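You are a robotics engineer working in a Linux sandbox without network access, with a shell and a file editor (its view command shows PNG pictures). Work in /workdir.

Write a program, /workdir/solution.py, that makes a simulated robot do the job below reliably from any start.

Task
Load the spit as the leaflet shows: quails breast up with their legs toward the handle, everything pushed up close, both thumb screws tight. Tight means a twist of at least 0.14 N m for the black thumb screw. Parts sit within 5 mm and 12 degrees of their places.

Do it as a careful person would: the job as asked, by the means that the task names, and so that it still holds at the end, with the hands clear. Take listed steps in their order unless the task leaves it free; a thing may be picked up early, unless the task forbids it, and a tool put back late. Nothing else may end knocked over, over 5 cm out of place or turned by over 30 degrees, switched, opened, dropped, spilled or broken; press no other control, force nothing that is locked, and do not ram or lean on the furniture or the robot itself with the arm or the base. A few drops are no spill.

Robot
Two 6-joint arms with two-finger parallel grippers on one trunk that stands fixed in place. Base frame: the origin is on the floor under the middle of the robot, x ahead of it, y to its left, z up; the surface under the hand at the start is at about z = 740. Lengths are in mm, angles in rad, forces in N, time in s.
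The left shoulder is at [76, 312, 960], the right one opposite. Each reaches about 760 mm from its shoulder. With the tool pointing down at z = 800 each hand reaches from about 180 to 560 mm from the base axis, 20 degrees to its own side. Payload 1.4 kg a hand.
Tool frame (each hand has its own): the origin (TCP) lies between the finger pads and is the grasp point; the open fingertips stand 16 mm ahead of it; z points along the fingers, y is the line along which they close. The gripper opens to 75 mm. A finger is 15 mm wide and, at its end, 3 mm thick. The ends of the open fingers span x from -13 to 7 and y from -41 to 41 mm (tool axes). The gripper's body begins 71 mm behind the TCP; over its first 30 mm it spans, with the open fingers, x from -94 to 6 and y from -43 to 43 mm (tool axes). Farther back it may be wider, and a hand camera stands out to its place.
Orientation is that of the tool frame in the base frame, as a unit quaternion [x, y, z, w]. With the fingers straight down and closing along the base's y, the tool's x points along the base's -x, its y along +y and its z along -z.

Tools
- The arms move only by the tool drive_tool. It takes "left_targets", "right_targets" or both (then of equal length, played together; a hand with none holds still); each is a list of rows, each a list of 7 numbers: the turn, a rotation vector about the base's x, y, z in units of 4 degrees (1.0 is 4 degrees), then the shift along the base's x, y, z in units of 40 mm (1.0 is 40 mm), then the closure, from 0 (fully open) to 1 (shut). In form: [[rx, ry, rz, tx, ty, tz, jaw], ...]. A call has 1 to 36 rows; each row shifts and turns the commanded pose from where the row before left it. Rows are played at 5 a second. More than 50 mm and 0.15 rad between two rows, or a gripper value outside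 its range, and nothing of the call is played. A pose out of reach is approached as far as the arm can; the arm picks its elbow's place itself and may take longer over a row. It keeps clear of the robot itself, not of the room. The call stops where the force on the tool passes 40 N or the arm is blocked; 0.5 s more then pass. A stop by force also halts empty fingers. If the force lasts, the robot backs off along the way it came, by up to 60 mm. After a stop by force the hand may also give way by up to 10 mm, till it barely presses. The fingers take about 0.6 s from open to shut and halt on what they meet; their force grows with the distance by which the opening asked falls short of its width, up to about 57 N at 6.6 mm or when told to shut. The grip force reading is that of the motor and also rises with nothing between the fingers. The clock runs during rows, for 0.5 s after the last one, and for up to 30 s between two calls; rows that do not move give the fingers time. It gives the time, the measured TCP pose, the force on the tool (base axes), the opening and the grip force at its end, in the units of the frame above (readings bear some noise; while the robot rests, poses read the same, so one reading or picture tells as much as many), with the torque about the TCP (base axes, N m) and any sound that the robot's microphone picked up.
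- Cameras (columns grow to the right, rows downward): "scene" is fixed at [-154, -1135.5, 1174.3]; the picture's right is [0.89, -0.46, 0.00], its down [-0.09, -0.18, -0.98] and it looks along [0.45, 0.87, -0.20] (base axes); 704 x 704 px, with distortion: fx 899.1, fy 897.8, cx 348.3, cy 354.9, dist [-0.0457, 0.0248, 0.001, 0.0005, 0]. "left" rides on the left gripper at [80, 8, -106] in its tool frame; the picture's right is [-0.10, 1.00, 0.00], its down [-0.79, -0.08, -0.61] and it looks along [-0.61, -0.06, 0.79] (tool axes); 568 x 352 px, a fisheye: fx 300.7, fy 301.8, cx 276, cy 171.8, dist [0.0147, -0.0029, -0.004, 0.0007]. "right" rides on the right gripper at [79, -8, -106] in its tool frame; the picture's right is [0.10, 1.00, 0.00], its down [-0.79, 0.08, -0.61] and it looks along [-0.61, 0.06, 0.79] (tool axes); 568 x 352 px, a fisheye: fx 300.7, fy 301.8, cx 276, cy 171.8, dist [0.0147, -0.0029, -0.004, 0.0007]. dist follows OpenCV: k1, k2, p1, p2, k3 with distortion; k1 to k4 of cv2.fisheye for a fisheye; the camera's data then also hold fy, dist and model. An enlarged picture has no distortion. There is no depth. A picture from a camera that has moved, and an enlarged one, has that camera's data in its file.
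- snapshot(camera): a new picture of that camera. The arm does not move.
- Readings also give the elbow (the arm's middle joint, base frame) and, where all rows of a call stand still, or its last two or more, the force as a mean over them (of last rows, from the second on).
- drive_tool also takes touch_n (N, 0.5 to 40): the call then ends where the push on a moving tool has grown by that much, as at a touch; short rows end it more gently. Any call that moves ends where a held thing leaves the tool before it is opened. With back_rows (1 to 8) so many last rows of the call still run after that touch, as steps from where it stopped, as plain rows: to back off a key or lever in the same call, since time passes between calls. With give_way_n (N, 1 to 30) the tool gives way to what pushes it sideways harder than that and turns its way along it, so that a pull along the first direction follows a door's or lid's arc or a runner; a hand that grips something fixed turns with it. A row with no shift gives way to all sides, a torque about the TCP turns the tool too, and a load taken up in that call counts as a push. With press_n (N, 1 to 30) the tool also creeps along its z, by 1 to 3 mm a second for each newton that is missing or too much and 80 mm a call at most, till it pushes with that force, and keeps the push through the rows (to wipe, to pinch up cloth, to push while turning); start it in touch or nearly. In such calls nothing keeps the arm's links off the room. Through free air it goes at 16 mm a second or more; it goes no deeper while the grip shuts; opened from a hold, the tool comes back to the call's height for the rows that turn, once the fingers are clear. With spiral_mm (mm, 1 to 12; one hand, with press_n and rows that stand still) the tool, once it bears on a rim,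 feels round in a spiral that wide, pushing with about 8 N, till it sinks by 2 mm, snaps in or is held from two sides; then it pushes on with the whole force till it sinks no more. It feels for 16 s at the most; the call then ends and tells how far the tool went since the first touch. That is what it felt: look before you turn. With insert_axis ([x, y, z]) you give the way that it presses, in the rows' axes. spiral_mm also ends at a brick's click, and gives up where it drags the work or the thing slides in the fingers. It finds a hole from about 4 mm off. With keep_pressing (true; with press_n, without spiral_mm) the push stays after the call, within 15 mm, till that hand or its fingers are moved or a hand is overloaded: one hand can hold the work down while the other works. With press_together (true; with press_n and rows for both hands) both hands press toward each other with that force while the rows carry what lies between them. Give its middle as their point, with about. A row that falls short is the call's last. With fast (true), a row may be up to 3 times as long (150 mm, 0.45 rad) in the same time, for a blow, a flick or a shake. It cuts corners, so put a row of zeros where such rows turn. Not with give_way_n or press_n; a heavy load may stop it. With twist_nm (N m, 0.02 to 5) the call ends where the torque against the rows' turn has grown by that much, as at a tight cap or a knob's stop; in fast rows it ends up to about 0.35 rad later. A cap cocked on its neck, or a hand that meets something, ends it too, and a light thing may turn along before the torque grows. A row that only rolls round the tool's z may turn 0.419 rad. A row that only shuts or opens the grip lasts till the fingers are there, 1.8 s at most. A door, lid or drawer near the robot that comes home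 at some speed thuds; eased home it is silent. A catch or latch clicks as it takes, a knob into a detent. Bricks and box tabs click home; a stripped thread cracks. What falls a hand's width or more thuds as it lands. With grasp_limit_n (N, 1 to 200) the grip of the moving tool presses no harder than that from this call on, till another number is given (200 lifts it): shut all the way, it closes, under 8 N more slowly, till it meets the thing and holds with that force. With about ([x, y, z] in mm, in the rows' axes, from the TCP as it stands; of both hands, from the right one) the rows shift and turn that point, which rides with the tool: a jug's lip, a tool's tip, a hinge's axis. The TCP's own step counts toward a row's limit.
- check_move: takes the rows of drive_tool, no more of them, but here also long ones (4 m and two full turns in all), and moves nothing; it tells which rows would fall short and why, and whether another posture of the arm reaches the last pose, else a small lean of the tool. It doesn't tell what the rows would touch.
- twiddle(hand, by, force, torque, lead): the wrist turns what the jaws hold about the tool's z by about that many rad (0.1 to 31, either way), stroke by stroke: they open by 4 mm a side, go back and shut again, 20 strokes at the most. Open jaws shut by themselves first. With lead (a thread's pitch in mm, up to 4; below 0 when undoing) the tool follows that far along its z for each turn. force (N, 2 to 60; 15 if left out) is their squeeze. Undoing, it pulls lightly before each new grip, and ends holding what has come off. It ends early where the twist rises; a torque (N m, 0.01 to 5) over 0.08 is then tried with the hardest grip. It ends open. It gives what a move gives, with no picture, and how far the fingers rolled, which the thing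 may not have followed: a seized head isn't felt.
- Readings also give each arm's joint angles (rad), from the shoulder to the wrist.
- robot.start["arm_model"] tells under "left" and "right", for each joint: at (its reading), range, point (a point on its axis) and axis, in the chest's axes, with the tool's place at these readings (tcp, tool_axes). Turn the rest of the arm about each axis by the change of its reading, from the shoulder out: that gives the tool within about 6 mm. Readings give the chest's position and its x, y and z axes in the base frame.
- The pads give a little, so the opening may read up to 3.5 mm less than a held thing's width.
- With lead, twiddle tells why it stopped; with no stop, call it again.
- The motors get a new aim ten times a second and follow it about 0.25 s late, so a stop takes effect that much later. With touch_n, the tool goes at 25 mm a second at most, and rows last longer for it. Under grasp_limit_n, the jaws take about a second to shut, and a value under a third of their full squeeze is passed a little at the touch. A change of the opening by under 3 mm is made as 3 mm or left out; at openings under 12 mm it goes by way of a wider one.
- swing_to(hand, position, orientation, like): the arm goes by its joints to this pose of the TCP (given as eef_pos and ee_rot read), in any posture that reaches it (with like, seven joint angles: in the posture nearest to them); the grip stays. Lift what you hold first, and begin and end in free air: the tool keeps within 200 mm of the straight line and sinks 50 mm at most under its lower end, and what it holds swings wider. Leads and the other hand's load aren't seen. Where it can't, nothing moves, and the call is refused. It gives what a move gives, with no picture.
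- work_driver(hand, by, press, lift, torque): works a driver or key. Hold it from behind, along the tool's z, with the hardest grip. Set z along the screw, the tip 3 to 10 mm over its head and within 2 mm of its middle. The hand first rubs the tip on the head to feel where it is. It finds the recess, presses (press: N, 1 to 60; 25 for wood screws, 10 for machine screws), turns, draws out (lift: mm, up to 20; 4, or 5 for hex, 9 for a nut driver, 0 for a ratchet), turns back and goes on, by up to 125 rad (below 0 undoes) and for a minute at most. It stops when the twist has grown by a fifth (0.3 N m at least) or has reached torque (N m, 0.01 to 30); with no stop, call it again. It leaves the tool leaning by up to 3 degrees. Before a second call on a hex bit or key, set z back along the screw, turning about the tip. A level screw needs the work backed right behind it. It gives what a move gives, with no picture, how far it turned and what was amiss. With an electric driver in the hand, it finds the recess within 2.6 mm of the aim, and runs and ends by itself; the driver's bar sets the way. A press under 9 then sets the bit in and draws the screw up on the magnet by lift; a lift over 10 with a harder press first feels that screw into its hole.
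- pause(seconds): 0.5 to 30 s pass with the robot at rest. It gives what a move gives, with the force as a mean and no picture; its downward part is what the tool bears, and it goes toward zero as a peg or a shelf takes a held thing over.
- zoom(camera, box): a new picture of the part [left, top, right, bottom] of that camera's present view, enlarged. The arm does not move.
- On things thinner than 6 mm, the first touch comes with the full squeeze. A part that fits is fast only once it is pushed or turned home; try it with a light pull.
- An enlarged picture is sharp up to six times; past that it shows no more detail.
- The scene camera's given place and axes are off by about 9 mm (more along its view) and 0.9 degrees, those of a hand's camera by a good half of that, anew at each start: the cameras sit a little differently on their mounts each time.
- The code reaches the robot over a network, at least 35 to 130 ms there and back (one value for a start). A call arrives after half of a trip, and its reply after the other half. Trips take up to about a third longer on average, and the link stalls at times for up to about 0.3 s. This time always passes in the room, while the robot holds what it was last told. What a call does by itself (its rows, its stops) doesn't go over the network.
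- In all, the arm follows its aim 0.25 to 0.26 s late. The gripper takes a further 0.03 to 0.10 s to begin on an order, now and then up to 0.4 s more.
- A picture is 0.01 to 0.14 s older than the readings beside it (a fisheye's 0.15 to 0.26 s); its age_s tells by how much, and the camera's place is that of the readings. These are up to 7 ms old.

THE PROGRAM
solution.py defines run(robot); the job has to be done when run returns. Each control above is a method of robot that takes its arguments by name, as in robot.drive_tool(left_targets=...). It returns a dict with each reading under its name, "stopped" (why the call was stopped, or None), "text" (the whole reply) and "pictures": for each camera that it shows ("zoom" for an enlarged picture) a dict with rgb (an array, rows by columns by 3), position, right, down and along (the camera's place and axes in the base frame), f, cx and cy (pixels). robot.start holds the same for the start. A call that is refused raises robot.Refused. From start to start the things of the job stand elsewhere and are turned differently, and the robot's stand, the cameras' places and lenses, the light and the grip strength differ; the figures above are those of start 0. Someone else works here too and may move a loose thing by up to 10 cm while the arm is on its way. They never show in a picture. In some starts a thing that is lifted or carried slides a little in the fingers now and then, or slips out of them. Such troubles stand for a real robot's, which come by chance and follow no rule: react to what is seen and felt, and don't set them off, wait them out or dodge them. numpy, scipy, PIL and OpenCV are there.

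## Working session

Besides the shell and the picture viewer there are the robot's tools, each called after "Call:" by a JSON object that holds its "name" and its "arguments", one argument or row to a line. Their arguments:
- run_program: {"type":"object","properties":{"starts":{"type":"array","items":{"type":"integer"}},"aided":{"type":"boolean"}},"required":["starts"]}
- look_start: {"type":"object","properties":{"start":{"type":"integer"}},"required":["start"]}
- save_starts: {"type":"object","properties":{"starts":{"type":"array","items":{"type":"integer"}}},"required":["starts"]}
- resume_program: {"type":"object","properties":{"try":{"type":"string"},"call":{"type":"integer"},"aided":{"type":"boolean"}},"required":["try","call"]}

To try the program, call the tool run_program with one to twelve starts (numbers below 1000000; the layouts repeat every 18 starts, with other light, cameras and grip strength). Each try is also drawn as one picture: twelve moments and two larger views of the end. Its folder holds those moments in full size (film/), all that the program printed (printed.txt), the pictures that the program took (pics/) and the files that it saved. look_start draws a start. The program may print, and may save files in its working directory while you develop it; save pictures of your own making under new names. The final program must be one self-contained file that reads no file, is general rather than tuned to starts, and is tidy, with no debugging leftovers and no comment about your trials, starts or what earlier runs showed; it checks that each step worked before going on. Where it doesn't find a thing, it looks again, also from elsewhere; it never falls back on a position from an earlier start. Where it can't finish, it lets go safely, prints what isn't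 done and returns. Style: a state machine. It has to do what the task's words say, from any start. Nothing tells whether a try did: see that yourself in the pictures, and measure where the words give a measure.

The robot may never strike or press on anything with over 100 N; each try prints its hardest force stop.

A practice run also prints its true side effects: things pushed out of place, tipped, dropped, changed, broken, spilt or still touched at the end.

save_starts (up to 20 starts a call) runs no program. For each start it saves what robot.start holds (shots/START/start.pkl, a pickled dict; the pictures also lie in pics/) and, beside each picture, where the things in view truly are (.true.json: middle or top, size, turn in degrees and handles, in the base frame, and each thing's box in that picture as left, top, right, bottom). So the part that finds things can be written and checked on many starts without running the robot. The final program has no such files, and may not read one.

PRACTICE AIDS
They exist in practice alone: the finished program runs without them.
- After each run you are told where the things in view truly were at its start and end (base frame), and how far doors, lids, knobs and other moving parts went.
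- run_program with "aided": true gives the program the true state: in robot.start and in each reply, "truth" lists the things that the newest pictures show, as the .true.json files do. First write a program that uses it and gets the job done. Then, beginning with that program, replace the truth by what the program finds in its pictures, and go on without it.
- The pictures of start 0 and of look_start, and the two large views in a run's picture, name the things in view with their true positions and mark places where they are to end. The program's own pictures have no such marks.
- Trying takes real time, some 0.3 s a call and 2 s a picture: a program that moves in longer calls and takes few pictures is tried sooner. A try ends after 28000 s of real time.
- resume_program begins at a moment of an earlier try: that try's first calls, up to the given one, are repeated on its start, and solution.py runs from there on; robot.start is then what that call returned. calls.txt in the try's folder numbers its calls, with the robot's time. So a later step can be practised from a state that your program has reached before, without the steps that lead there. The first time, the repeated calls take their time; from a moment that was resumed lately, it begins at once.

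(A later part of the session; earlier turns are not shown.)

```bash
cd /workdir && cat src/k_rod.py
```

```text
# ---------------------------------------------------------------------------
# Working along the rod (s: mm from the collar)
# ---------------------------------------------------------------------------
Step = collections.namedtuple("Step", "name seat flip entry")
Step.__doc__ = """entry: how far before its seat a part meets the tines or the quail before it."""
LEAFLET_STEPS = [Step("bearing", 12, UNTURNED, 0), Step("end fork", 35, UNTURNED, 0), Step("quail", 93, UNTURNED, 35),
                 Step("double fork", 147, UNTURNED, 20), Step("quail", 201, UNTURNED, 35),
                 Step("double fork", 255, UNTURNED, 20), Step("quail", 309, UNTURNED, 35),
                 Step("end fork", 367, HALF_TURN, 20), Step("handle", 430, UNTURNED, 0)]
QUAIL_REAR_WALLS, QUAIL_SAG, QUAIL_MIDDLE = 29.0, 1.5, 4.5 * EZ
TIPPED, WEDGED = 0.2, 0.49  # Off the rod's middle a quail rolls until its slot wedges on the rod.


def poor_view(arm, tool):
    """How badly a hand at a pose in a quail's frame sees how the quail lies across the rod."""
    look = -unit((tool @ arm.mount)[:3, 3])[0]
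    return 4 * max(look - 0.63, 0) + 2 * max(-look - 0.25, 0) + 4 * max(abs(np.arctan2(tool[1, 2], -tool[2, 2])) - 0.87, 0)


def rolled(angle):
    return pose(turn(angle * EX))


class Loader(Finder):
    """Threading parts onto the rod and pushing them home."""

    def __init__(self, robot):
        super().__init__(robot)
        self.loaded = []

    @property
    def along(self):
        return self.rod.T[:3, 0]

    def slot(self, s, aside=0.0, height=0.0):
        return self.rod.T @ pose(None, (s, aside, height))

    def on_rod(self, T):
        return inverse(self.rod.T) @ T

    def station(self, T):
        return self.on_rod(T)[0, 3]

    def roll(self, T):
        return np.arcsin(self.on_rod(T)[2, 1])

    def across_sight(self, eye):
        return unit(np.cross(eye - self.rod.place, self.along))

    def rod_error(self, view, s, covers):
        """How far across the line of sight a view shows the rod from its known place."""
        stations = np.arange(max(s - 130, 2), min(s + 130, self.length - POINT_LENGTH), 1.5)
        across, shifts = self.across_sight(view.eye), np.arange(-22, 23) * 0.25
        eye, scores, lines = apply(inverse(self.rod.T), view.eye), -0.004 * shifts ** 2, 0
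        for corner in square(0, 4, 4):
            points = apply(self.rod.T, stations[:, None] * EX + corner)
            keep = view.shows(view.project(points), 4) & ((eye * corner).max() > 20)
            for thing in covers:
                keep[keep] = ~thing.hides(points[keep], view.eye, 1.5)
            if keep.sum() >= 7:
                pixels = view.project(points[keep, None] + shifts[:, None] * across)
                normals = unit(view.project(points[keep] + self.along) - view.project(points[keep]))[:, ::-1] * [1, -1]
                slopes = sample(view.slopes(max(0.9, 0.3 * view.scale(points[keep].mean(0)))), pixels)
                strength = norm(np.einsum("nskc,nk->nsc", slopes.reshape(*pixels.shape, 3), normals))
                crest = strength / np.maximum(cv2.dilate(strength, np.ones((1, 7), np.uint8)), 1e-6)
                scores += (crest ** 2 * strength ** 2 / (strength ** 2 + FAINT_EDGE ** 2)).mean(0)
                lines += 1
        return across * shifts[scores.argmax()] * (lines > 1 and scores.max() > 0.45 * lines)

    def fit_on_rod(self, name, T, views, reach):
        """The pose of a part on the rod, up to reach mm along it from T, and the share of its edges that were found."""
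        seen, axes, yaws = self.on_rod(T), self.rod.T[:3, :3].T, [pose(turn(yaw * EZ)) for yaw in (0, -0.07, 0.07)]
        if name != "quail":
            flip = max((a @ b for a in (UNTURNED, HALF_TURN) for b in QUARTER_ROLLS), key=lambda T: np.trace(T.T @ seen))
            return locate(name, [self.slot(seen[0, 3]) @ yaw @ flip for yaw in yaws], grid([reach, 0, 0], 1.0) @ axes, views,
                          (0.1, 0.02, 0.07, 4, 0.5, 0.5))
        near, far, fits = self.roll(T) + np.array([0, -0.2, 0.2]), np.array([0, -WEDGED, WEDGED]), []
        for rolls in (near, far) if len(views) == 1 else (np.r_[near, far],):
            if not any(found > 0.46 for _, found in fits):
                guesses = [self.slot(seen[0, 3], -10 * roll, -QUAIL_SAG) @ yaw @ rolled(roll) for roll in rolls for yaw in yaws]
                fits.append(locate(name, guesses, grid([reach, 9, 3], 1.4) @ axes, views, (0.15, 0.025, 0.1, 5, 5, 4.5)))
        return max(fits, key=lambda fit: fit[1] + 0.05 * (fit is fits[0]))

    def against_rod(self, arm, T, view):
        """The held part's pose T, corrected by how far the view shows the rod from its known place."""
        return shifted(T, -self.rod_error(view, self.station(T), self.loaded + [Thing("", arm.held.shape, T)]))

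    def sight(self, arm):
        """Measures where the held quail is on the rod, and takes that into the grasp if it is seen well."""
        view = self.view_of_hold(arm)
        T, found = self.fit_on_rod("quail", arm.held_pose, [view], 22)
        if found > 0.42:
            T, inward = self.against_rod(arm, T, view), np.cross(self.along, self.across_sight(view.eye))
            T = turned(T, (np.clip(self.roll(T), -WEDGED, WEDGED) - self.roll(T)) * self.along, apply(T, QUAIL_MIDDLE))
            T = shifted(T, inward * (inward @ difference(arm.held_pose, T)[3:]))  # One view tells little of depth,
            sag, slant = 0.8 * QUAIL_SAG * (abs(self.roll(T)) < TIPPED), inward @ T[:3, 2]  # but the rod is in the slot.
            miss = apply(inverse(T), self.slot(self.station(T))[:3, 3])[2] - sag
            arm.grasp = inverse(shifted(T, inward * miss * slant / max(slant ** 2, 0.4))) @ arm.tool

    def seat(self, step):
        """Where the next part comes to a stop, going by the part before it or, for the handle, by the rod's point."""
        if step.name == "handle":
            return step.seat + self.length - ROD_LENGTH
        return step.seat + (self.station(self.loaded[-1].T) - LEAFLET_STEPS[len(self.loaded) - 1].seat if self.loaded else 0)

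    def anchor(self, arm):
        """Takes into the grasp that the rod runs through the middle of the held part."""
        T = arm.held_pose
        arm.grasp = inverse(pose(T[:3, :3], self.slot(self.station(T))[:3, 3])) @ arm.tool

    def stops(self, step):
        """Where a part waits before the point, and where it is safely on the rod."""
        lead = -apply(step.flip, kind_of(step.name).shape.corners)[:, 0].min()
        return self.length + lead + 22, max(self.length - 32, step.seat)

    def can_pass(self, arm, tool, width, name, margin=0.09):
        """Whether a hand at work on the rod reaches a pose, can draw back from it, and clears what lies on the table."""
        ignored = [thing for thing in self.world.things if thing.low[2] > TABLE + 40 or thing is arm.held or
                   (name == "handle" and thing.name in PARTS)]
        return all(arm.reach(backed(tool, back), margin) is not None for back in (0, 25)) and \
            self.world.gap(hand_at(tool, width + 8), ignored, 5.0) > 2.5

    def rod_mounts(self, step):
        kind, mounts = kind_of(step.name), []
        waiting, safe = self.stops(step)
        for arm, option in itertools.product(self.arms, kind.mounts):
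            if all(self.can_pass(arm, self.slot(s) @ option.T, option.width, step.name, 0.1)
                   for s in np.linspace(waiting, safe - 8, 4)):
                cost = option.cost + 4 * abs(option.T[0, 2]) * (step.name == "quail")  # Held aslant, a quail pivots.
                mounts += [Mount(arm, option._replace(T=inverse(flip) @ option.T, cost=cost), flip)
                           for flip in (step.flip @ alike for alike in kind.alike)]
        return mounts

    def off_rod(self, T):
        return norm(self.on_rod(T)[1:3, 3])

    def work_in(self, arm, step, flip, s):
        """With the rod's point in the held part: rolls it, a little more each time, until the square section goes in."""
        rolls = (0, 0.14, -0.14, 0.3, -0.3, 0.55, 0.78, -0.78, -0.55)
        for roll in rolls[:{"quail": 1, "end fork": 5, "double fork": 5}.get(step.name)]:
            grasp = inverse(flip) @ pose(turn(roll * EX)) @ flip @ arm.grasp
            start = self.slot(s, *self.on_rod(arm.held_pose)[1:3, 3] * 0.7) @ flip @ grasp
            if self.can_pass(arm, start, arm.width, step.name, 0.04):
                arm.glide(start, 8)
                if arm.slide(start, -self.along, 17, 9, 9) > 13:
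                    arm.grasp = grasp
                    return True
        return False

    def thread(self, arm, step, flip):
        """Brings the held part over the rod's point."""
        waiting, safe = self.stops(step)
        mouth = self.length + kind_of(step.name).half
        self.go(arm, self.slot(waiting) @ flip @ arm.grasp)
        for lift in (0, 1.5, -1.5):
            arm.glide_toward(self.slot(mouth + 9) @ flip @ arm.grasp, 12)
            view = self.check_hold(arm)
            arm.grasp = inverse(self.against_rod(arm, arm.held_pose, view)) @ arm.tool
            start = self.slot(mouth + 5, 0, lift) @ flip @ arm.grasp
            arm.glide_toward(start, 5)
            arm.settle(start, 1.3, 4, [self.along])
            got = arm.slide(start, -self.along, 32, 4, 11)
            if got > 14 and self.off_rod(arm.held_pose) < 7 and (got > 28 or self.work_in(arm, step, flip, mouth - 12)):
                arm.slide(self.slot(mouth - 27) @ flip @ arm.grasp, -self.along, mouth - 27 - safe, 9, 25)
                if self.station(arm.held_pose) < safe + 8 and self.off_rod(arm.held_pose) < 8:
                    return
            arm.slide(arm.tool, self.along, mouth + 5 - self.station(arm.held_pose), 6, 25)
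        if step.name == "handle":  # Its outside does not tell how its square socket lies: the other way, then.
            arm.grasp = pose(turn(np.pi / 4 * EX)) @ arm.grasp
        raise Trouble("the %s does not go onto the rod" % step.name)

    def farthest(self, arm, option, width, name, s, goal):
        """How far toward the goal an arm can take a grip, given in the rod's frame."""
        while s > goal and self.can_pass(arm, self.slot(max(s - 4, goal)) @ option, width, name):
            s -= 4
        return max(s, goal)

    def least_roll(self, arm, s, roll, grasp, width):
        """The roll to which a hand can bring a quail on the rod back toward level."""
        return next((share * roll for share in (0, 0.25, 0.5, 0.7)
                     if self.can_pass(arm, self.slot(s) @ rolled(share * roll) @ grasp, width, "quail", 0.06)), roll)

    def best_reach(self, thing, options, s, goal, back=0.0, roll=0.0):
        """The arm and the grip that get a part farthest toward the goal, and how far that is.

        The grip must also do for drawing the part back by so many mm, and for undoing a roll."""
        skip, ranked = [self.rod, thing] + self.loaded, []
        for arm, option in itertools.product(self.arms, options):
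            cost, grasp = grip_cost(self.world, arm, self.slot(s), option, skip), rolled(-roll) @ option.T
            left = self.least_roll(arm, s, roll, grasp, option.width) if roll and np.isfinite(cost) else 0.0
            tool = rolled(left) @ grasp
            if np.isfinite(cost) and abs(left) <= 0.8 * abs(roll) and \
                    (not back or self.can_pass(arm, self.slot(s + back) @ tool, option.width, thing.name)):
                end = self.farthest(arm, tool, option.width, thing.name, s, goal)
                if self.world.gap(hand_at(self.slot(end) @ tool, option.width + 8), skip, 3.0) > 2 and \
                        (roll or end <= max(s - 8, goal)):
                    cost += 0.04 * (end - goal) + (end > goal) + poor_view(arm, tool) * (thing.name == "quail")
                    ranked.append((cost + 6 * abs(left), len(ranked), arm, option, end))
        if not ranked:
            raise Trouble("no hand reaches the %s on the rod" % thing.name)
        return min(ranked)[2:]

    def regrip(self, thing, step, flip, back=0.0):
        """Takes hold of a part that is on the rod; returns the arm."""
        s, options = self.station(thing.T), kind_of(step.name).mounts
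        if step.name != "quail":
            arm, option, _ = self.best_reach(thing, options, s, min(s, step.seat - 6), back)
            thing.put(self.slot(s) @ flip)
            self.take(arm, thing, option._replace(T=inverse(flip) @ option.T, spare=18 if s > step.seat + 22 else 9), look=False)
            arm.grasp = inverse(flip) @ option.T
            return arm
        roll = self.roll(thing.T) * (abs(self.roll(thing.T)) > TIPPED)
        options = options + [option._replace(T=rolled(roll) @ option.T) for option in options if roll]
        arm, option, _ = self.best_reach(thing, options, s, min(s, step.seat - 6), back, roll)
        tool = shifted(self.slot(0) @ option.T, apply(thing.T, QUAIL_MIDDLE) - apply(self.rod.T, QUAIL_MIDDLE))
        self.take(arm, thing, option._replace(T=inverse(thing.T) @ tool, spare=18))
        self.sight(arm)
        self.roll_back(arm)
        return arm

    def roll_back(self, arm):
        """Rolls a held quail that has tipped back toward level, as far as the hand can, and onto the rod's middle."""
        s, roll = self.station(arm.held_pose), self.roll(arm.held_pose)
        if abs(roll) > 0.5 * TIPPED:
            arm.glide_toward(self.slot(s) @ rolled(self.least_roll(arm, s, roll, arm.grasp, arm.width)) @ arm.grasp, 10)
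            self.sight(arm)

    def carry(self, arm, step, flip):
        """Takes the held part along the rod; tells whether this hand can go on to its seat."""
        soft, s = step.name == "quail", self.station(arm.held_pose)
        if soft:
            flip = rolled(self.least_roll(arm, s, self.roll(arm.held_pose), arm.grasp, arm.width))
        else:
            self.anchor(arm)
        end = self.farthest(arm, flip @ arm.grasp, arm.width, step.name, s, step.seat - 6)
        stop = max(end, self.seat(step) + (step.entry + 8 if step.entry else -6 if step.name == "handle" else 16))
        if s > stop + 3:
            arm.slide(self.slot(s, 0, -QUAIL_SAG * soft) @ flip @ arm.grasp, -self.along, s - stop, 6, free=s - step.seat)
        if soft:
            self.roll_back(arm)
            end = self.farthest(arm, arm.grasp, arm.width, step.name, stop, step.seat - 6)
            if abs(self.roll(arm.held_pose)) > TIPPED or (s > stop + 30 and poor_view(arm, arm.grasp) > 0.4):
                return False
        return end <= step.seat + (-2 if soft else 6) and self.station(arm.held_pose) < stop + 10

    def draw_back(self, arm, step, flip):
        """Draws the held part clear of the part before it."""
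        if step.name != "quail":
            self.anchor(arm)
        arm.slide(arm.tool, self.along, self.seat(step) + step.entry + 12 - self.station(arm.held_pose), 5, 12)

    def tines_aside(self, distance):
        """How far to the side the last part loaded points, at a distance behind its middle."""
        T = self.on_rod(self.loaded[-1].T)
        return T[1, 3] * (self.loaded[-1].name == "quail") + distance * T[1, 0] / T[0, 0]

    def spike(self, arm, step, offsets):
        """Pushes the held quail onto the tines and up to its seat, feeling for them at some offsets to the side."""
        first = self.seat(step) + step.entry + 6
        if self.station(arm.held_pose) > first - 16:
            for offset in offsets:
                aim = self.slot(first, self.tines_aside(44) + offset, -QUAIL_SAG)
                arm.glide(aim @ arm.grasp, 6)
                self.sight(arm)
                arm.settle(aim @ arm.grasp, 0.9, 4, [self.along, EZ])
                if arm.slide(aim @ arm.grasp, -self.along, 22, 3, 11) > 18:
                    arm.grasp = pose(None, 0.5 * offset * EY) @ arm.grasp
                    break
            else:
                return False
        s = self.station(arm.held_pose)
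        arm.slide(self.slot(s, 0, -QUAIL_SAG) @ arm.grasp, -self.along, s - step.seat + 8, 4, 12)
        return True

    def stab(self, arm, step, flip, offsets):
        """Pushes the held fork's tines into the quail before it, as far as the finger between them allows."""
        first = self.seat(step) + step.entry + 6
        for offset in offsets:
            pointing = pose(turn(-np.clip((self.tines_aside(QUAIL_REAR_WALLS) + offset) / 42, -0.12, 0.12) * EZ - 0.015 * EY))
            aim = self.slot(first) @ pointing @ flip
            self.anchor(arm)
            arm.glide(aim @ arm.grasp, 6)
            self.anchor(arm)
            arm.settle(aim @ arm.grasp, 0.9, 4, self.rod.T[:3, :3].T)
            self.anchor(arm)
            if arm.slide(aim @ arm.grasp, -self.along, step.entry - 1, 3, 10) > step.entry - 6:
                return True
        return False

    def leave_on_rod(self, arm, seated):
        """Lets go of a part on the rod. A quail tips unless it is first set down on the rod's middle."""
        soft = arm.held.name == "quail"
        if soft:
            arm.glide_toward(shifted(arm.tool, -2.5 * EZ), 3, load=np.r_[np.zeros(5), -1.0])
            if not seated:
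                self.sight(arm)
            s, _, height = self.on_rod(arm.held_pose)[:3, 3]
            roll = self.least_roll(arm, s, self.roll(arm.held_pose), arm.grasp, arm.width)
            goal = self.slot(s, -0.8 * arm.tool[:3, 2] @ self.rod.T[:3, 1], height) @ rolled(roll) @ arm.grasp
            if norm(difference(goal, arm.tool)[3:]) > 1.8:
                arm.glide_toward(shifted(goal, 2 * EZ), 4)
            arm.settle(goal, 1.2, 3, [self.along])
        self.let_go(arm, 22 if soft else 6 if seated else 10)

    def push_home(self, thing, step, flip, force):
        """Pushes a part along the rod with the tips of the shut fingers until it stops."""
        for _ in range(3):
            s = self.station(thing.T) + 8
            arm, option, end = self.best_reach(thing, fingertips(step.name), s, step.seat - 9)
            start = self.slot(s) @ option.T
            self.use(arm, 0)
            self.go(arm, backed(start, 25))
            arm.glide(start, 8)
            arm.settle(start, 1.5, 3, [self.along])
            got = arm.slide(start, -self.along, s - end, force, 12, free=s - step.seat - 3)
            thing.put(self.slot(s - got) @ flip)
            arm.withdraw(7 * self.along - 4 * arm.tool[:3, 2])
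            arm.withdraw(-25 * arm.tool[:3, 2])
            if got < s - end - 3 or end < step.seat - 4:
                return

    def measure_on_rod(self, things, reach=22):
        """Looks at neighbouring parts on the rod; the last of them may be reach mm from where it is thought to be."""
        ends = [self.station(things[0].T) - kind_of(things[0].name).half,
                self.station(things[-1].T) + kind_of(things[-1].name).half]
        middle, size = self.slot(np.mean(ends))[:3, 3], ends[1] - ends[0] + 45 + 2 * reach
        covers = list(dict.fromkeys(self.loaded + things))
        views = self.close_views(middle, size, 2, covers + [self.rod], wishes=[unit(self.rod.T[:3, 1] - 1.1 * EZ), -EZ])
        for view in views:
            view.T = shifted(view.T, -self.rod_error(view, np.mean(ends), covers))
        for thing in things[::-1]:
            self.world.screen(views, thing.place, view_size(thing) / 2, [thing] + [self.rod] * (thing.name == "quail"))
            T, found = self.fit_on_rod(thing.name, thing.T, views, reach if thing is things[-1] else 14)
            if found > kind_of(thing.name).sure + 0.05 * (thing.name == "quail"):
                thing.put(T)
            elif thing is things[-1]:
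                raise Missing("the %s is not seen on the rod" % thing.name)

    def seek_on_rod(self, thing, step, flip):
        """Looks for a part along the free length of the rod, first where it is thought to be."""
        thought, s = thing.T, self.station(thing.T)
        others = [other for other in np.arange(step.seat + 25, self.length + 25, 65) if abs(other - s) > 12]
        for station in [s] + sorted(others, key=lambda other: abs(other - s)):
            thing.put(self.slot(station) @ flip)
            with contextlib.suppress(Missing):
                return self.measure_on_rod([thing], 36)
        thing.put(thought)
        raise Missing("the %s is not on the rod" % thing.name)

    def sits_level(self, thing):
        T = self.on_rod(thing.T)
        return thing.name != "quail" or (abs(self.roll(thing.T)) < TIPPED and abs(T[1, 3]) < 3.8 and abs(T[1, 0]) < 0.14)
```

```bash
cd /workdir && cat src/m_job.py
```

```text
# ---------------------------------------------------------------------------
# The job as a state machine: each state is a method that returns the next state
# ---------------------------------------------------------------------------
class Job(Screwer):
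    def __init__(self, robot):
        super().__init__(robot)
        self.views = self.part = self.arm = self.flip = self.handle_seat = None
        self.robot, self.screws, self.counts, self.lean = robot, [], collections.Counter(), 0.0

    @property
    def step(self):
        return LEAFLET_STEPS[len(self.loaded)] if len(self.loaded) < len(LEAFLET_STEPS) else None

    @property
    def fork(self):
        """The end fork that gets the next screw."""
        return [thing for thing in self.loaded if thing.name == "end fork"][len(self.screws)]

    def loose(self, *names):
        return [thing for thing in self.world.named(*names) if thing not in self.loaded + self.screws]

    def finished_world(self):
        world = copy.copy(self.world)
        world.things = world.things + [Thing(step.name, kind_of(step.name).shape, self.slot(step.seat) @ step.flip)
                                       for step in LEAFLET_STEPS[len(self.loaded):]]
        return world

    def mounts_for(self, name):
        """The grips for the next part of a kind."""
        if name == "screw":
            world = self.finished_world()
            forks = [thing for thing in world.named("end fork") if thing.low[2] > TABLE + 40]
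            return self.screw_mounts(world, max(forks, key=lambda fork: fork.place[1] * (-1 if self.screws else 1)))
        return self.rod_mounts(next(step for step in LEAFLET_STEPS[len(self.loaded):] if step.name == name))

    def ways_to_move(self, thing, mounts):
        """Grips for carrying a part, the grips for it afterwards, and a way to drag it if carrying is awkward.

        A toppled part that is hard to right where it lies is first taken into the open as it is."""
        takes = best_takes(self.world, self.arms, thing, next_rests(thing))
        if is_toppled(thing) and (not takes or takes[0].cost > 3.5):
            later = takes_in_the_open(self.arms, thing)
            if later and (not takes or takes[0].cost > min(take.cost for take in later) + 1.2):
                rest = settled(thing.name, thing.T)
                plain = best_takes(self.world, self.arms, thing, [pose(rest[:3, :3], (rest[2, 3] - TABLE) * EZ)])
                if plain and (not takes or plain[0].cost < takes[0].cost - 1):
                    takes, mounts = plain, [Mount(arm, take.grip, None) for take in later for arm in self.arms]
        if takes and (takes[0].cost < 4.5 or thing.name in ("quail", "end fork")):
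            return takes, mounts, None
        outward = -self.rod.T[:3, 1]
        drags = itertools.islice(ways_to_drag(self.world, self.arms, thing, outward), 20)
        return takes, mounts, min((drag for drag in drags if not takes or drag.shift @ outward > 30),
                                  key=lambda drag: drag.cost, default=None)

    def transfer(self, thing, mounts):
        """Lays a part where, and how, it can be taken for the spit, or at least drags it nearer; then looks at it."""
        takes, mounts, drag = self.ways_to_move(thing, mounts)
        if drag:
            before = thing.T
            self.drag(drag.arm, thing, drag.tool, drag.shift)
            places = [thing.T, before, between(before, thing.T, 0.5)]
        elif takes:
            take, T = plan_transfer(self.world, self.finished_world(), takes, thing, mounts)
            self.lift(take.arm, thing, take.grip)
            self.put_down(take.arm, T @ take.arm.grasp)
            places = [thing.T]
        else:
            raise Trouble("no hand gets at the %s" % thing.name)
        for T in places:
            thing.put(T)
            with contextlib.suppress(Missing):
                return self.observe(thing)
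        raise Missing("the %s is not where it was put" % thing.name)

    def gets_shut_in(self, thing):
        """Whether the loaded spit would put a part out of reach."""
        if thing.name == "bearing" or thing.gap(Thing("", ROD, shifted(self.rod.T, -60 * EZ)), 110.0) >= 110:
            return False
        later = self.finished_world()
        return best_mount(later, thing, thing.T, self.mounts_for(thing.name))[0] > 3 and \
            not any(take.cost < 2.7 for take in best_takes(later, self.arms, thing, next_rests(thing)))

    def on_spit(self, T):
        """Whether the part at work, at T, is on the rod or, for a screw, in its boss."""
        if self.part.name == "screw":
            return self.step is None and norm(apply(T, (SCREW_REACH - 4) * EX) - apply(self.fork.T, BOSS_TOP * EZ)) < 3.5
        return self.off_rod(T) < 14 and self.station(T) < self.length - 10 - 12 * (self.part.name != "handle")

    def free_hands(self):
        """Leaves what a hand holds on the rod, or puts it back on the table, and draws the hand back."""
        for arm in self.arms:
            if not arm.in_step:
                arm.regain_aim()
            if arm.held and (not arm.taken_at or (self.step and self.on_spit(arm.held_pose))):
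                self.let_go(arm, 12)
            elif arm.held:
                way_off = max(self.length + 70 - self.station(arm.held_pose), 1) * self.along
                arm.withdraw(way_off if self.off_rod(arm.held_pose) < 20 else 12 * EZ)
                self.world.bad_poses.append(arm.taken_at[0])
                self.put_down(arm, *arm.taken_at, doubt=10)
            elif self.world.arm_gap(arm, arm.q) < 10:
                arm.set_fingers(min(max(arm.opening, arm.width + 10), FULL_OPENING))
                arm.withdraw(-APPROACH * arm.tool[:3, 2])

    def set_level(self, quail):
        """Sets a loaded quail back on the middle of the rod."""
        self.arm = self.regrip(quail, LEAFLET_STEPS[self.loaded.index(quail)], UNTURNED)
        self.leave_on_rod(self.arm, False)

    def count(self, what, limit):
        """Counts how often something is tried at the present step."""
        key = what, len(self.loaded), len(self.screws)
        self.counts[key] += 1
        if self.counts[key] > limit:
            raise Stuck("too many tries to " + what)
        return self.counts[key]

    def enter(self, state):
        """Runs one state and returns the next."""
        try:
            try:
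                return getattr(self, state)()
            except (Trouble, self.robot.Refused) as trouble:
                print("Trouble in state %s: %s" % (state, trouble))
                self.count("recover", 8)
                return "recover"
        except Stuck as reason:
            print("Giving up:", reason)
            return "give_up"

    # -- states
    def survey(self):
        self.views = self.look_round()
        return "find_parts"

    def find_parts(self):
        self.take_stock(self.chart_table(self.views), trusting=True)
        self.views = None
        self.level()
        return "gauge"

    def gauge(self):
        self.measure_rod()
        return "search" if self.lacking() else "clear"

    def search(self):
        """Looks for the lacking parts all over the table and, for the part at work, along the rod."""
        self.look_again()
        if self.step and self.flip is not None and self.part.name == self.step.name and self.part.name in self.lacking():
            self.part = Thing(self.part.name, self.part.shape, self.slot(self.length - 25))
            self.seek_on_rod(self.part, self.step, self.flip)
            self.world.things.append(self.part)
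            return "inspect"
        if self.lacking():
            self.upset.update(self.lacking())
            raise Missing("not found: " + ", ".join(self.lacking()))
        return "clear"

    def clear(self):
        """Moves a part that the loaded spit would put out of reach, the nearest first."""
        for thing in sorted(self.loose(*PARTS), key=lambda thing: thing.place[0]) if self.step else ():
            if self.counts[thing] < 6 and self.gets_shut_in(thing) and any(self.ways_to_move(thing, None)[::2]):
                self.part = thing
                self.counts[thing] += 1
                self.observe(thing)
                self.transfer(thing, self.mounts_for(thing.name))
                return "clear"
        return "fetch"

    def fetch(self):
        """Takes the next part with a grip that will do for the spit."""
        if len(self.screws) == 2:
            return "finish"
        name = self.step.name if self.step else "screw"
        mounts = self.mounts_for(name)
        if not mounts:
            raise Trouble("no hand can bring the %s to the spit" % name)
        self.part = part = min(self.loose(name), key=lambda thing: min(best_mount(self.world, thing, thing.T, mounts)[0], 5))
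        self.observe(part)
        for patience in (3.5, 4.0, 4.5, 6.0, np.inf, np.inf, np.inf):
            cost, mount = best_mount(self.world, part, part.T, mounts)
            if cost < patience:
                self.arm, self.flip, self.lean = mount.arm, mount.flip, 0.0
                self.lift(self.arm, part, mount.grip)
                self.check_hold(self.arm)
                moved = difference(inverse(self.arm.grasp), inverse(mount.grip.T))
                if self.step and (norm(moved[:3]) > 0.3 or norm(moved[3:]) > (14 if name == "quail" else 7)):
                    raise Trouble("the %s sits askew in the fingers" % name)
                return "mount" if self.step else "set_screw"
            self.transfer(part, mounts)
        raise Trouble("the %s does not come to lie within reach" % name)

    def mount(self):
        self.thread(self.arm, self.step, self.flip)
        return "advance"

    def advance(self):
        """Takes the held part as far along the rod as this hand can."""
        step, arm = self.step, self.arm
        arrives = seated = self.carry(arm, step, self.flip)
        if arrives and step.entry:
            apart = 1.8 if self.count("get the tines into the quail", 8) % 2 else 3.4
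            offsets = self.lean + apart * np.array([0, 1, -1])
            seated = self.spike(arm, step, offsets) if step.name == "quail" else self.stab(arm, step, self.flip, offsets)
            if not seated:
                self.draw_back(arm, step, self.flip)
        self.leave_on_rod(arm, seated)
        if step.name in ("quail", "handle") or arrives != seated:
            return "inspect"
        return "change_hands" if step.entry and not arrives else "push"

    def change_hands(self):
        self.count("take the part along the rod", 12)
        self.arm = self.regrip(self.part, self.step, self.flip)
        return "advance"

    def back_off(self):
        """Draws back a part whose tines, or the tines before it, have gone wrong."""
        step, (s, aside) = self.step, self.on_rod(self.part.T)[:2, 3]
        self.count("draw the part back", 4)
        self.lean = -1.5 * np.sign(aside) * (step.name == "quail")
        self.arm = self.regrip(self.part, step, self.flip, self.seat(step) + step.entry + 12 - s)
        self.draw_back(self.arm, step, self.flip)
        self.leave_on_rod(self.arm, False)
        return "inspect"

    def push(self):
        self.push_home(self.part, self.step, self.flip, min(2 + 3 * self.count("push the part home", 10), 14))
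        return "inspect"

    def inspect(self):
        """Looks where the part sits on the rod and decides what it still needs."""
        step, part, soft = self.step, self.part, self.step.name == "quail"
        before = self.loaded[-1:] if self.station(part.T) < step.seat + 60 and step.name != "handle" else []
        self.measure_on_rod(before + [part])
        if before and not self.sits_level(before[0]):
            self.count("level the quail", 4)
            self.set_level(before[0])
            return "inspect"
        s, level = self.station(part.T), self.sits_level(part)
        gap = s - self.seat(step)
        tries = self.count("seat the part", 12) if gap < max(step.entry - 4, 8) else 0
        if level and gap < 2.2 + 0.35 * tries and (s < step.seat + 4.5 or soft or tries > 2):
            self.loaded.append(part)
            return "clear" if self.step else "review"
        if step.entry and tries and gap > (4 if soft else 10) and (not level or tries % 3 == 0):
            return "back_off"
        return "change_hands" if soft or (step.entry and gap > 12) else "push"

    def review(self):
        """Before the screws lock the forks: do all the quails still sit level?"""
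        self.handle_seat = self.station(self.loaded[-1].T)
        for quail in self.loaded[6:1:-2]:
            self.measure_on_rod([quail], 8)
            while not self.sits_level(quail):
                self.count("level the quail", 6)
                self.set_level(quail)
                self.measure_on_rod([quail], 8)
        return "fetch"

    def set_screw(self):
        if not any(self.insert(self.arm, self.fork, self.flip) for _ in range(3)):
            raise Trouble("the screw does not go into the boss")
        self.let_go(self.arm, 14)
        return "turn_screw"

    def turn_screw(self):
        self.measure_screw(self.part, self.fork)
        if not self.turn_knob(self.part, self.fork):
            raise Trouble("the screw does not get tight")
        if self.measure_screw(self.part, self.fork) < LEAD_IN + THREAD_TRAVEL - 1.5:
            raise Trouble("the screw is not all the way in")
        handle = self.loaded[-1]
        self.measure_on_rod([handle])
        if self.station(handle.T) > self.handle_seat + 2.5 and self.count("close up the parts", 20) < 3:
            return "close_up"
        self.screws.append(self.part)
        return "fetch"

    def close_up(self):
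        """The turning has drawn the parts apart, as the handle shows: undoes the screw and pushes them up again."""
        handle = self.loaded[-1]
        shift = (self.handle_seat - self.station(handle.T)) * self.along
        self.turn_knob(self.part, self.fork, undo=True)
        self.push_home(handle, LEAFLET_STEPS[-1], UNTURNED, 10)
        for thing in (self.part, self.fork):
            thing.put(shifted(thing.T, 0.7 * shift))
        return "turn_screw"

    def recover(self):
        """After a trouble: frees the hands and finds out what has become of the part at work."""
        if self.rod is None or self.views:
            return "survey"
        self.free_hands()
        part = self.part
        if self.length is None:
            return "gauge"
        if part not in self.loose(*PARTS):
            return "search" if self.lacking() else "review" if part in self.loaded[8:] else "clear"
        with contextlib.suppress(Missing):
            if not self.on_spit(part.T):
                if part.low[2] > TABLE + 15:
                    part.put(settled(part.name, part.T))
                self.observe(part, 3)
                return "clear"
            if self.step:
                self.seek_on_rod(part, self.step, self.flip)
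                return "inspect"
            self.measure_screw(part, self.fork)
            return "turn_screw"
        self.world.things.remove(part)
        self.upset.add(part.name)
        self.look_near(part.place)
        return "search" if self.lacking() else "clear"

    def give_up(self):
        for attempt in (self.free_hands, self.lower_and_open, self.finish):
            with contextlib.suppress(Trouble, self.robot.Refused):
                attempt()
        left = [step.name for step in LEAFLET_STEPS[len(self.loaded):]] + ["thumb screw"] * (2 - len(self.screws))
        print("Not done:", ", ".join(left) or "drawing the hands back")

    def lower_and_open(self):
        for arm in self.arms:
            if arm.held:
                arm.slide(arm.tool, -EZ, arm.tool[2, 3] - TABLE, 2.0)
                self.let_go(arm, 12)

    def finish(self):
        for arm in self.arms:
            self.world.travel(arm, PARKED)


def run(robot):
    job, state = Job(robot), "survey"
    while state:
        state = job.enter(state)
```

```bash
cd /workdir && cat L && cat exp_common.py && ls runs | tail -12 && for s in 3 5 6 8 10 11 14 16 18 27; do echo "== $s"; cat runs/047_start$s/printed.txt | cut -c1-160; tail -1 runs/047_start$s/log.txt | cut -c1-400; done
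```

```text
#!/bin/bash
grep -v "identify\|fit_at_spot\|take_stock" /workdir/runs/$1_start$2/log.txt | awk -v a=$3 -v b=$4 '$1>=a && $1<=b' | cut -c1-${5:-175}

import pickle,time,os,sys,glob,traceback
np.set_printoptions(precision=1,suppress=True,linewidth=220,formatter={'float_kind':lambda x:'%.1f'%x})
def flat(p,yaw): return pose(turn([0,0,yaw]),p)
def show(T): return '%s x%s z%s'%(T[:3,3],np.round(T[:3,0]*57.3,1),np.round(T[:3,2]*57.3,1))
def dif(A,B):
    d=difference(A,B); return 'r%s d%s'%(d[:3]*57.3,d[3:])
def overlay(v,items=()):
    im=v.rgb[...,::-1].copy()
    for shape,T in items:
        for a in edges_in_view(shape,T,v)[1]: cv2.circle(im,tuple(int(x) for x in a*8),8,(0,0,255),-1,cv2.LINE_AA,3)
    return im
def pic(name,v,items=()): cv2.imwrite(name+'.png',overlay(v,items))
def montage(ims,n=3,size=400,name='m.png'):
    m=[cv2.resize(cv2.imread(i) if isinstance(i,str) else i if isinstance(i,np.ndarray) else i.rgb[...,::-1],(size,size)) for i in ims]; m+=[m[0]*0]*(-len(m)%n)
    cv2.imwrite(name,np.vstack([np.hstack(m[i:i+n]) for i in range(0,len(m),n)]))
SPENT=collections.defaultdict(lambda:np.zeros(3)); LOG=[]; ROBOT=[None]
def log(*a):
    r=ROBOT[0]
    with open('log.txt','a') as f: print('%4d'%(r.calls if r else 0),*a,file=f)
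class Proxy:
    def __init__(s,r,calls=0): s.r=r; s.calls=calls; s.start=r.start; s.Refused=r.Refused; s.last=s.read=r.start; s.truth=r.start.get('truth',[]); ROBOT[0]=s
    def __getattr__(s,n):
        f=getattr(s.r,n)
        def g(**k):
            s.calls+=1; t0=time.time(); before=s.last.get('time',0); s.last=f(**k); SPENT[n]+=np.array([1,time.time()-t0,s.last.get('time',before)-before])
            if 'left_width' in s.last: s.read=s.last
            if s.last.get('truth'): s.truth=s.last['truth']
            odd={a:b for a,b in s.last.items() if (a=='stopped' and b) or 'reach' in a or 'sound' in a or 'hear' in a}
            if odd: log('!!',n,str(odd)[:250])
            return s.last
        return g
def save(path,obj):
    class P(pickle.Pickler):
        def persistent_id(s,o):
            if isinstance(o,Proxy): return 'robot'
            if isinstance(o,type) and globals().get(o.__name__) is o: return o.__name__
            if isinstance(o,Shape):
                for k,v in globals().items():
                    if v is o: return k
    with open(path,'wb') as f: P(f,2).dump(obj)
def load_state(path,robot=None):
    class U(pickle.Unpickler):
        def persistent_load(s,p): return robot if p=='robot' else globals()[p]
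    return U(open(path,'rb')).load()
def key_of(r): return '%.1f_%d'%(r['time'],round(sum(r['left_joint angles'])*1e3+sum(r['right_joint angles'])*1e3))
def checkpoint(robot,name,state):
    r=robot.last if 'left_joint angles' in robot.last else robot.pause(seconds=.5)
    save('/workdir/state/%s.pkl'%key_of(r),(robot.calls,state)); log('CHECK',name,'call',robot.calls,'t',r['time'])
def restore(robot):
    p=Proxy(robot)
    if robot.start['time']<1: return p,None
    path='/workdir/state/%s.pkl'%key_of(robot.start)
    if not os.path.exists(path):
        path=min(glob.glob('/workdir/state/*.pkl'),key=lambda f:abs(float(os.path.basename(f).split('_')[0])-robot.start['time'])+.1*abs(int(f[:-4].split('_')[1])-int(key_of(robot.start).split('_')[1]))); print('nearest',path,key_of(robot.start))
    p.calls,state=load_state(path,p); return p,state
TRUE_NAME={'bearing':'bearing','end fork':'end fork','double fork':'double','quail':'raw quail','handle':'handle','screw':'black'}
EEF={0:(248.3,483.6),1:(290.1,418.7),2:(265.7,457.6),3:(290.6,410.6),4:(247.5,479.0),5:(289.2,425.9),6:(303.5,134.8),7:(273.7,456.1),8:(298.5,155.8),9:(308.0,303.0),10:(272.8,440.9),11:(282.5,424.5),12:(270.3,446.4),13:(259.7,461.7),14:(293.0,410.8),15:(295.4,159.8),16:(275.2,447.1),17:(279.7,427.4)}
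def which_start(robot): return next((k for k,p in EEF.items() if norm(np.subtract(robot.start['left_eef_pos'][:2],p))<.3),-1)
def true_of(name,P):
    c=[t for t in ROBOT[0].truth if TRUE_NAME.get(name,name) in t['name']]
    return min(c,key=lambda t:norm(np.array(t['centre'])-P)) if c else None
def true_near(name,P):
    c=[t for t in ROBOT[0].truth if TRUE_NAME.get(name,name) in t['name']] if ROBOT[0] else []
    if not c: return ''
    t=min(c,key=lambda t:norm(np.array(t['centre'])-P)); return 'TRUE %s y%d t%d'%([int(x) for x in t['centre']],t['yaw'],t['tilt'])
def spy():
    G=globals()
    def wrap(owner,name,after):
        f=owner[name] if isinstance(owner,dict) else getattr(owner,name)
        def g(*a,**k):
            t0=time.time(); r=f(*a,**k); after(r,time.time()-t0,*a,**k); return r
        owner.__setitem__(name,g) if isinstance(owner,dict) else setattr(owner,name,g)
    def located(r,dt,name,guesses,shifts,views,spread):
        T,f=r; who=sys._getframe(2).f_code.co_name
        if who not in('fit_at_spot','take_stock') or (len(guesses)<9 and f>.35 and len(views)<4): log(' ',who,name,'%.2f'%f,T[:3,3],'y%.1f'%np.degrees(np.arctan2(T[1,0],T[0,0])),dif(inverse(guesses[len(guesses)//2*(who=='fit_at_spot')])@T,np.eye(4)),true_near(name,T[:3,3]))
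        if len(views)>3: return
        thin=[copy.copy(v) for v in views]
        for v in thin: v.rgb=None; v.blind=np.packbits(v.blind)
        if hasattr(views[0],'call') and (who!='fit_at_spot' or len(guesses)<9): save('f%04d_%s_%s.pkl'%(ROBOT[0].calls,who,name[:2]),dict(name=name,guesses=guesses,shifts=shifts.astype(np.float32),views=thin,spread=spread,T=T,f=f,truth=true_near(name,T[:3,3])))
        if who=='fit_at_spot' and (len(guesses)>9 or f<.4): return
        cv2.imwrite('f%04d_%s.jpg'%(ROBOT[0].calls,who),np.hstack([cv2.resize(overlay(v,[(kind_of(name).shape,T)]),(400,400)) for v in views[:3]]))
    wrap(G,'locate',located)
    wrap(Arm,'_view',lambda v,dt,*a:setattr(v,'call',ROBOT[0].calls))
    wrap(Arm,'slide',lambda r,dt,arm,start,d,dist,limit,*a,**k:log('  slide',arm.name,'%.1f/%.1f'%(r,dist),dif(arm.tool,shifted(start,r*d)),arm.width))
    wrap(Arm,'settle',lambda r,dt,arm,goal,tol=1,*a,**k:log('  settle miss %.1f'%r,dif(arm.tool,goal),sys._getframe(2).f_code.co_name) if r>1.5*tol else 0)
    wrap(Loader,'rod_error',lambda r,dt,*a:log('  rod_error',r))
    wrap(Loader,'sight',lambda r,dt,j,arm:log('  sight',show(j.on_rod(arm.held_pose)),'roll %.0f'%(57.3*j.roll(arm.held_pose))))
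    wrap(Loader,'best_reach',lambda r,dt,j,thing,o,s,goal,*a:log('  best_reach',r[0].name,show(r[1].T),'from %.0f to %.0f goal %.0f'%(s,r[2],goal),'%.1fs'%dt))
    wrap(G,'plan_transfer',lambda r,dt,*a:log('  transfer',r[0].arm.name,'c%.1f'%r[0].cost,show(r[0].grip.T),'to',show(r[1]),'%.1fs'%dt))
    wrap(Hands,'take',lambda r,dt,j,arm,thing,o,**k:log('  took',arm.name,thing.name,arm.width,show(o.T)))
    wrap(G,'best_mount',lambda r,dt,*a:log('  best_mount %.1f'%r[0],a[1].name,a[1].place) if sys._getframe(2).f_code.co_name in('fetch','clear') else 0)
    wrap(Finder,'identify',lambda r,dt,j,spot,names,vs:log('  identify',len(vs),spot[:2],len(names),'%.2f'%r[0],r[1].name,show(r[1].T),true_near(r[1].name,r[1].place)) if r[0]>.4 or len(vs)==3 else 0)
    wrap(Finder,'measure_rod',lambda r,dt,j:log('  rod',show(j.rod.T),j.length))
    wrap(Loader,'measure_on_rod',lambda r,dt,j,ts,*a:[log('  on rod',t.name,show(j.on_rod(t.T)),'roll %.0f'%(57.3*j.roll(t.T)),true_near(t.name,t.place)) for t in ts])
    wrap(Screwer,'measure_screw',lambda r,dt,j,t,f:log('  sunk %.1f'%r,show(t.T),show(f.T),true_near('screw',t.place)))
    wrap(Screwer,'best_swing',lambda r,dt,*a:log('  swing',r[0].name,show(r[1].T),r[2:],'%.1fs'%dt))
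    wrap(Screwer,'best_azimuth',lambda r,dt,*a:log('  azimuth',r) if sys._getframe(2).f_code.co_name=='hover' else 0)
    wrap(Screwer,'find_boss',lambda r,dt,j,f,arm,vs,*a:log('  boss',r,'tip',apply(arm.held_pose,SCREW_REACH*EX),'tool',arm.tool[:3,3]))
    wrap(Hands,'drag',lambda r,dt,j,arm,t,tool,sh:log('  dragged',t.name,arm.name,show(tool),sh,t.place))
    follow=Arm.follow
    def followed(arm,path,*a,**k):
        b=arm.tool; before=arm.motors; follow(arm,path,*a,**k)
        with open('lag.txt','a') as f: print(ROBOT[0].calls,arm.side,int(k.get('load') is not None or bool(a) or bool(arm.stopped)),int(arm.held is not None),len(path),*('%.4f'%x for x in np.r_[before,arm.motors,arm.aim,arm.way,path[-1],arm.q,arm.strain]),sys._getframe(1).f_code.co_name,sys._getframe(2).f_code.co_name,file=f)
        if 'twist_nm' in k: log('  stroke',dif(arm.tool,b),np.array(ROBOT[0].read[arm.name+'_torque'])*100,arm.width,arm.stopped)
    Arm.follow=followed
    let_go=Hands.let_go
    def letting(j,arm,spare):
        t=arm.held; up=t.name=='quail' and j.rod and j.on_spit(arm.held_pose)
        log('  let_go',t.name,show(j.on_rod(arm.held_pose)))
        if up and ROBOT[0].truth: ROBOT[0].snapshot(camera=arm.name); log('    before',true_near(t.name,arm.held_pose[:3,3]),'rod',j.rod.place,j.slot(j.station(arm.held_pose))[:3,3])
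        let_go(j,arm,spare)
        if up and ROBOT[0].truth: ROBOT[0].snapshot(camera=arm.name); log('    after',true_near(t.name,t.place))
    Hands.let_go=letting
    trouble=Trouble.__init__
    def troubled(e,*a):
        trouble(e,*a); log('TROUBLE',type(e).__name__,*a,[f.name for f in traceback.extract_stack()[-9:-1] if f.name not in('g','enter','run')])
    Trouble.__init__=troubled
View.__setstate__=lambda s,d:s.__dict__.update({k:v for k,v in d.items() if k not in('_slopes','maps')})
046_start7
046_start9
047_start10
047_start11
047_start14
047_start16
047_start18
047_start27
047_start3
047_start5
047_start6
047_start8
== 3
Trouble in state clear: the fingers did not get hold of the double fork
Trouble in state mount: the bearing has slipped out of the right hand
Trouble in state fetch: the fingers do not touch the bearing
Trouble in state fetch: the fingers do not touch the bearing
Trouble in state fetch: the fingers do not touch the bearing
Trouble in state fetch: the fingers do not touch the bearing
Trouble in state fetch: the fingers do not touch the bearing
Trouble in state fetch: the fingers do not touch the bearing
Trouble in state set_screw: the end fork's boss is not seen
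Trouble in state turn_screw: the fingers do not get round the knob
Trouble in state turn_screw: the fingers do not get round the knob
Trouble in state turn_screw: the fingers do not get round the knob
Trouble in state turn_screw: the fingers do not get round the knob
cut off
loaded 9 screws 0
2124 SPENT 6074 346.095133028 {'swing_to': array([4.0, 3.9, 3.0]), 'pause': array([395.0, 574.3, 160825.0]), 'snapshot': array([71.0, 98.2, 0.0]), 'drive_tool': array([1378.0, 4351.4, 407283.0]), 'zoom': array([276.0, 319.2, 0.0])}
== 5
Trouble in state inspect: the double fork is not seen on the rod
loaded 9 screws 2
1545 SPENT 5123 219.170059966 {'swing_to': array([9.0, 8.6, 7.5]), 'pause': array([255.0, 397.7, 57818.3]), 'snapshot': array([52.0, 79.6, 0.0]), 'drive_tool': array([1056.0, 3830.9, 172558.6]), 'zoom': array([173.0, 224.4, 0.0])}
== 6
Trouble in state gauge: the rod is not seen clearly
Trouble in state gauge: the rod is not seen clearly
Giving up: too many tries to take the part along the rod
Not done: quail, double fork, quail, double fork, quail, end fork, handle, thumb screw, thumb screw
loaded 2 screws 0
 821 SPENT 2675 189.632737615 {'swing_to': array([2.0, 1.9, 1.5]), 'pause': array([186.0, 300.6, 44095.9]), 'snapshot': array([62.0, 85.2, 0.0]), 'drive_tool': array([468.0, 1622.7, 56477.6]), 'zoom': array([103.0, 128.0, 0.0])}
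== 8
Trouble in state turn_screw: the screw does not stand in its boss
cut off
loaded 9 screws 1
2346 SPENT 7302 330.035395044 {'swing_to': array([37.0, 34.7, 31.2]), 'pause': array([369.0, 577.3, 114564.1]), 'snapshot': array([73.0, 114.4, 0.0]), 'drive_tool': array([1612.0, 5588.8, 465086.2]), 'zoom': array([255.0, 319.4, 0.0])}
== 10
Trouble in state clear: no clear way for the left arm
Trouble in state clear: the screw is not where it was
Giving up: too many tries to take the part along the rod
Not done: quail, double fork, quail, double fork, quail, end fork, handle, thumb screw, thumb screw
loaded 2 screws 0
 876 SPENT 2850 205.699405946 {'swing_to': array([2.0, 1.8, 1.6]), 'pause': array([195.0, 320.0, 50321.1]), 'snapshot': array([67.0, 96.8, 0.0]), 'drive_tool': array([507.0, 1757.8, 65171.1]), 'zoom': array([105.0, 132.9, 0.0])}
== 11
Trouble in state fetch: the end fork has slipped out of the left hand
Trouble in state change_hands: the fingers do not get round the quail
Giving up: too many tries to take the part along the rod
Not done: quail, double fork, quail, double fork, quail, end fork, handle, thumb screw, thumb screw
loaded 2 screws 0
1088 SPENT 3312 269.167642172 {'swing_to': array([7.0, 6.8, 5.6]), 'pause': array([260.0, 395.8, 75020.2]), 'snapshot': array([101.0, 136.7, 0.0]), 'drive_tool': array([586.0, 2032.6, 114040.4]), 'zoom': array([134.0, 166.1, 0.0])}
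== 14
Trouble in state fetch: the end fork has slipped out of the left hand
Trouble in state advance: a straight move leaves the reach of the left arm
Trouble in state recover: a straight move leaves the reach of the left arm
Trouble in state recover: a straight move leaves the reach of the left arm
Trouble in state recover: a straight move leaves the reach of the left arm
Trouble in state recover: a straight move leaves the reach of the left arm
Trouble in state recover: a straight move leaves the reach of the left arm
Trouble in state recover: a straight move leaves the reach of the left arm
Trouble in state recover: a straight move leaves the reach of the left arm
Trouble in state recover: a straight move leaves the reach of the left arm
Giving up: too many tries to recover
Not done: quail, double fork, quail, double fork, quail, end fork, handle, thumb screw, thumb screw
loaded 2 screws 0
 479 SPENT 1880 176.212520233 {'swing_to': array([4.0, 3.7, 3.0]), 'pause': array([108.0, 163.9, 7815.5]), 'snapshot': array([39.0, 61.6, 0.0]), 'drive_tool': array([269.0, 1034.8, 22091.1]), 'zoom': array([59.0, 74.6, 0.0])}
== 16
Trouble in state inspect: the fingers do not get round the quail
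loaded 9 screws 2
1636 SPENT 5592 268.542553004 {'swing_to': array([12.0, 11.8, 10.0]), 'pause': array([264.0, 407.2, 57955.1]), 'snapshot': array([50.0, 82.5, 0.0]), 'drive_tool': array([1122.0, 4193.6, 215685.8]), 'zoom': array([188.0, 259.0, 0.0])}
== 18
Giving up: too many tries to take the part along the rod
Not done: quail, double fork, quail, double fork, quail, end fork, handle, thumb screw, thumb screw
loaded 2 screws 0
 828 SPENT 2718 182.681289469 {'swing_to': array([3.0, 2.8, 2.4]), 'pause': array([189.0, 297.7, 46839.8]), 'snapshot': array([60.0, 90.8, 0.0]), 'drive_tool': array([469.0, 1652.6, 60317.4]), 'zoom': array([107.0, 139.2, 0.0])}
== 27
Trouble in state clear: the double fork is not where it was put
Trouble in state clear: the fingers did not get hold of the double fork
Trouble in state mount: the handle does not go onto the rod
Trouble in state mount: the handle does not go onto the rod
Trouble in state mount: the handle does not go onto the rod
Trouble in state mount: the handle does not go onto the rod
Trouble in state mount: the handle does not go onto the rod
Trouble in state mount: the handle does not go onto the rod
Trouble in state mount: the handle does not go onto the rod
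Trouble in state mount: the handle does not go onto the rod
Trouble in state mount: the handle does not go onto the rod
Giving up: too many tries to recover
Not done: handle, thumb screw, thumb screw
loaded 8 screws 0
2050 SPENT 5942 402.536726074 {'swing_to': array([2.0, 1.8, 1.6]), 'pause': array([374.0, 567.2, 106326.5]), 'snapshot': array([89.0, 131.4, 0.0]), 'drive_tool': array([1343.0, 4177.6, 358883.7]), 'zoom': array([242.0, 296.0, 0.0])}
```

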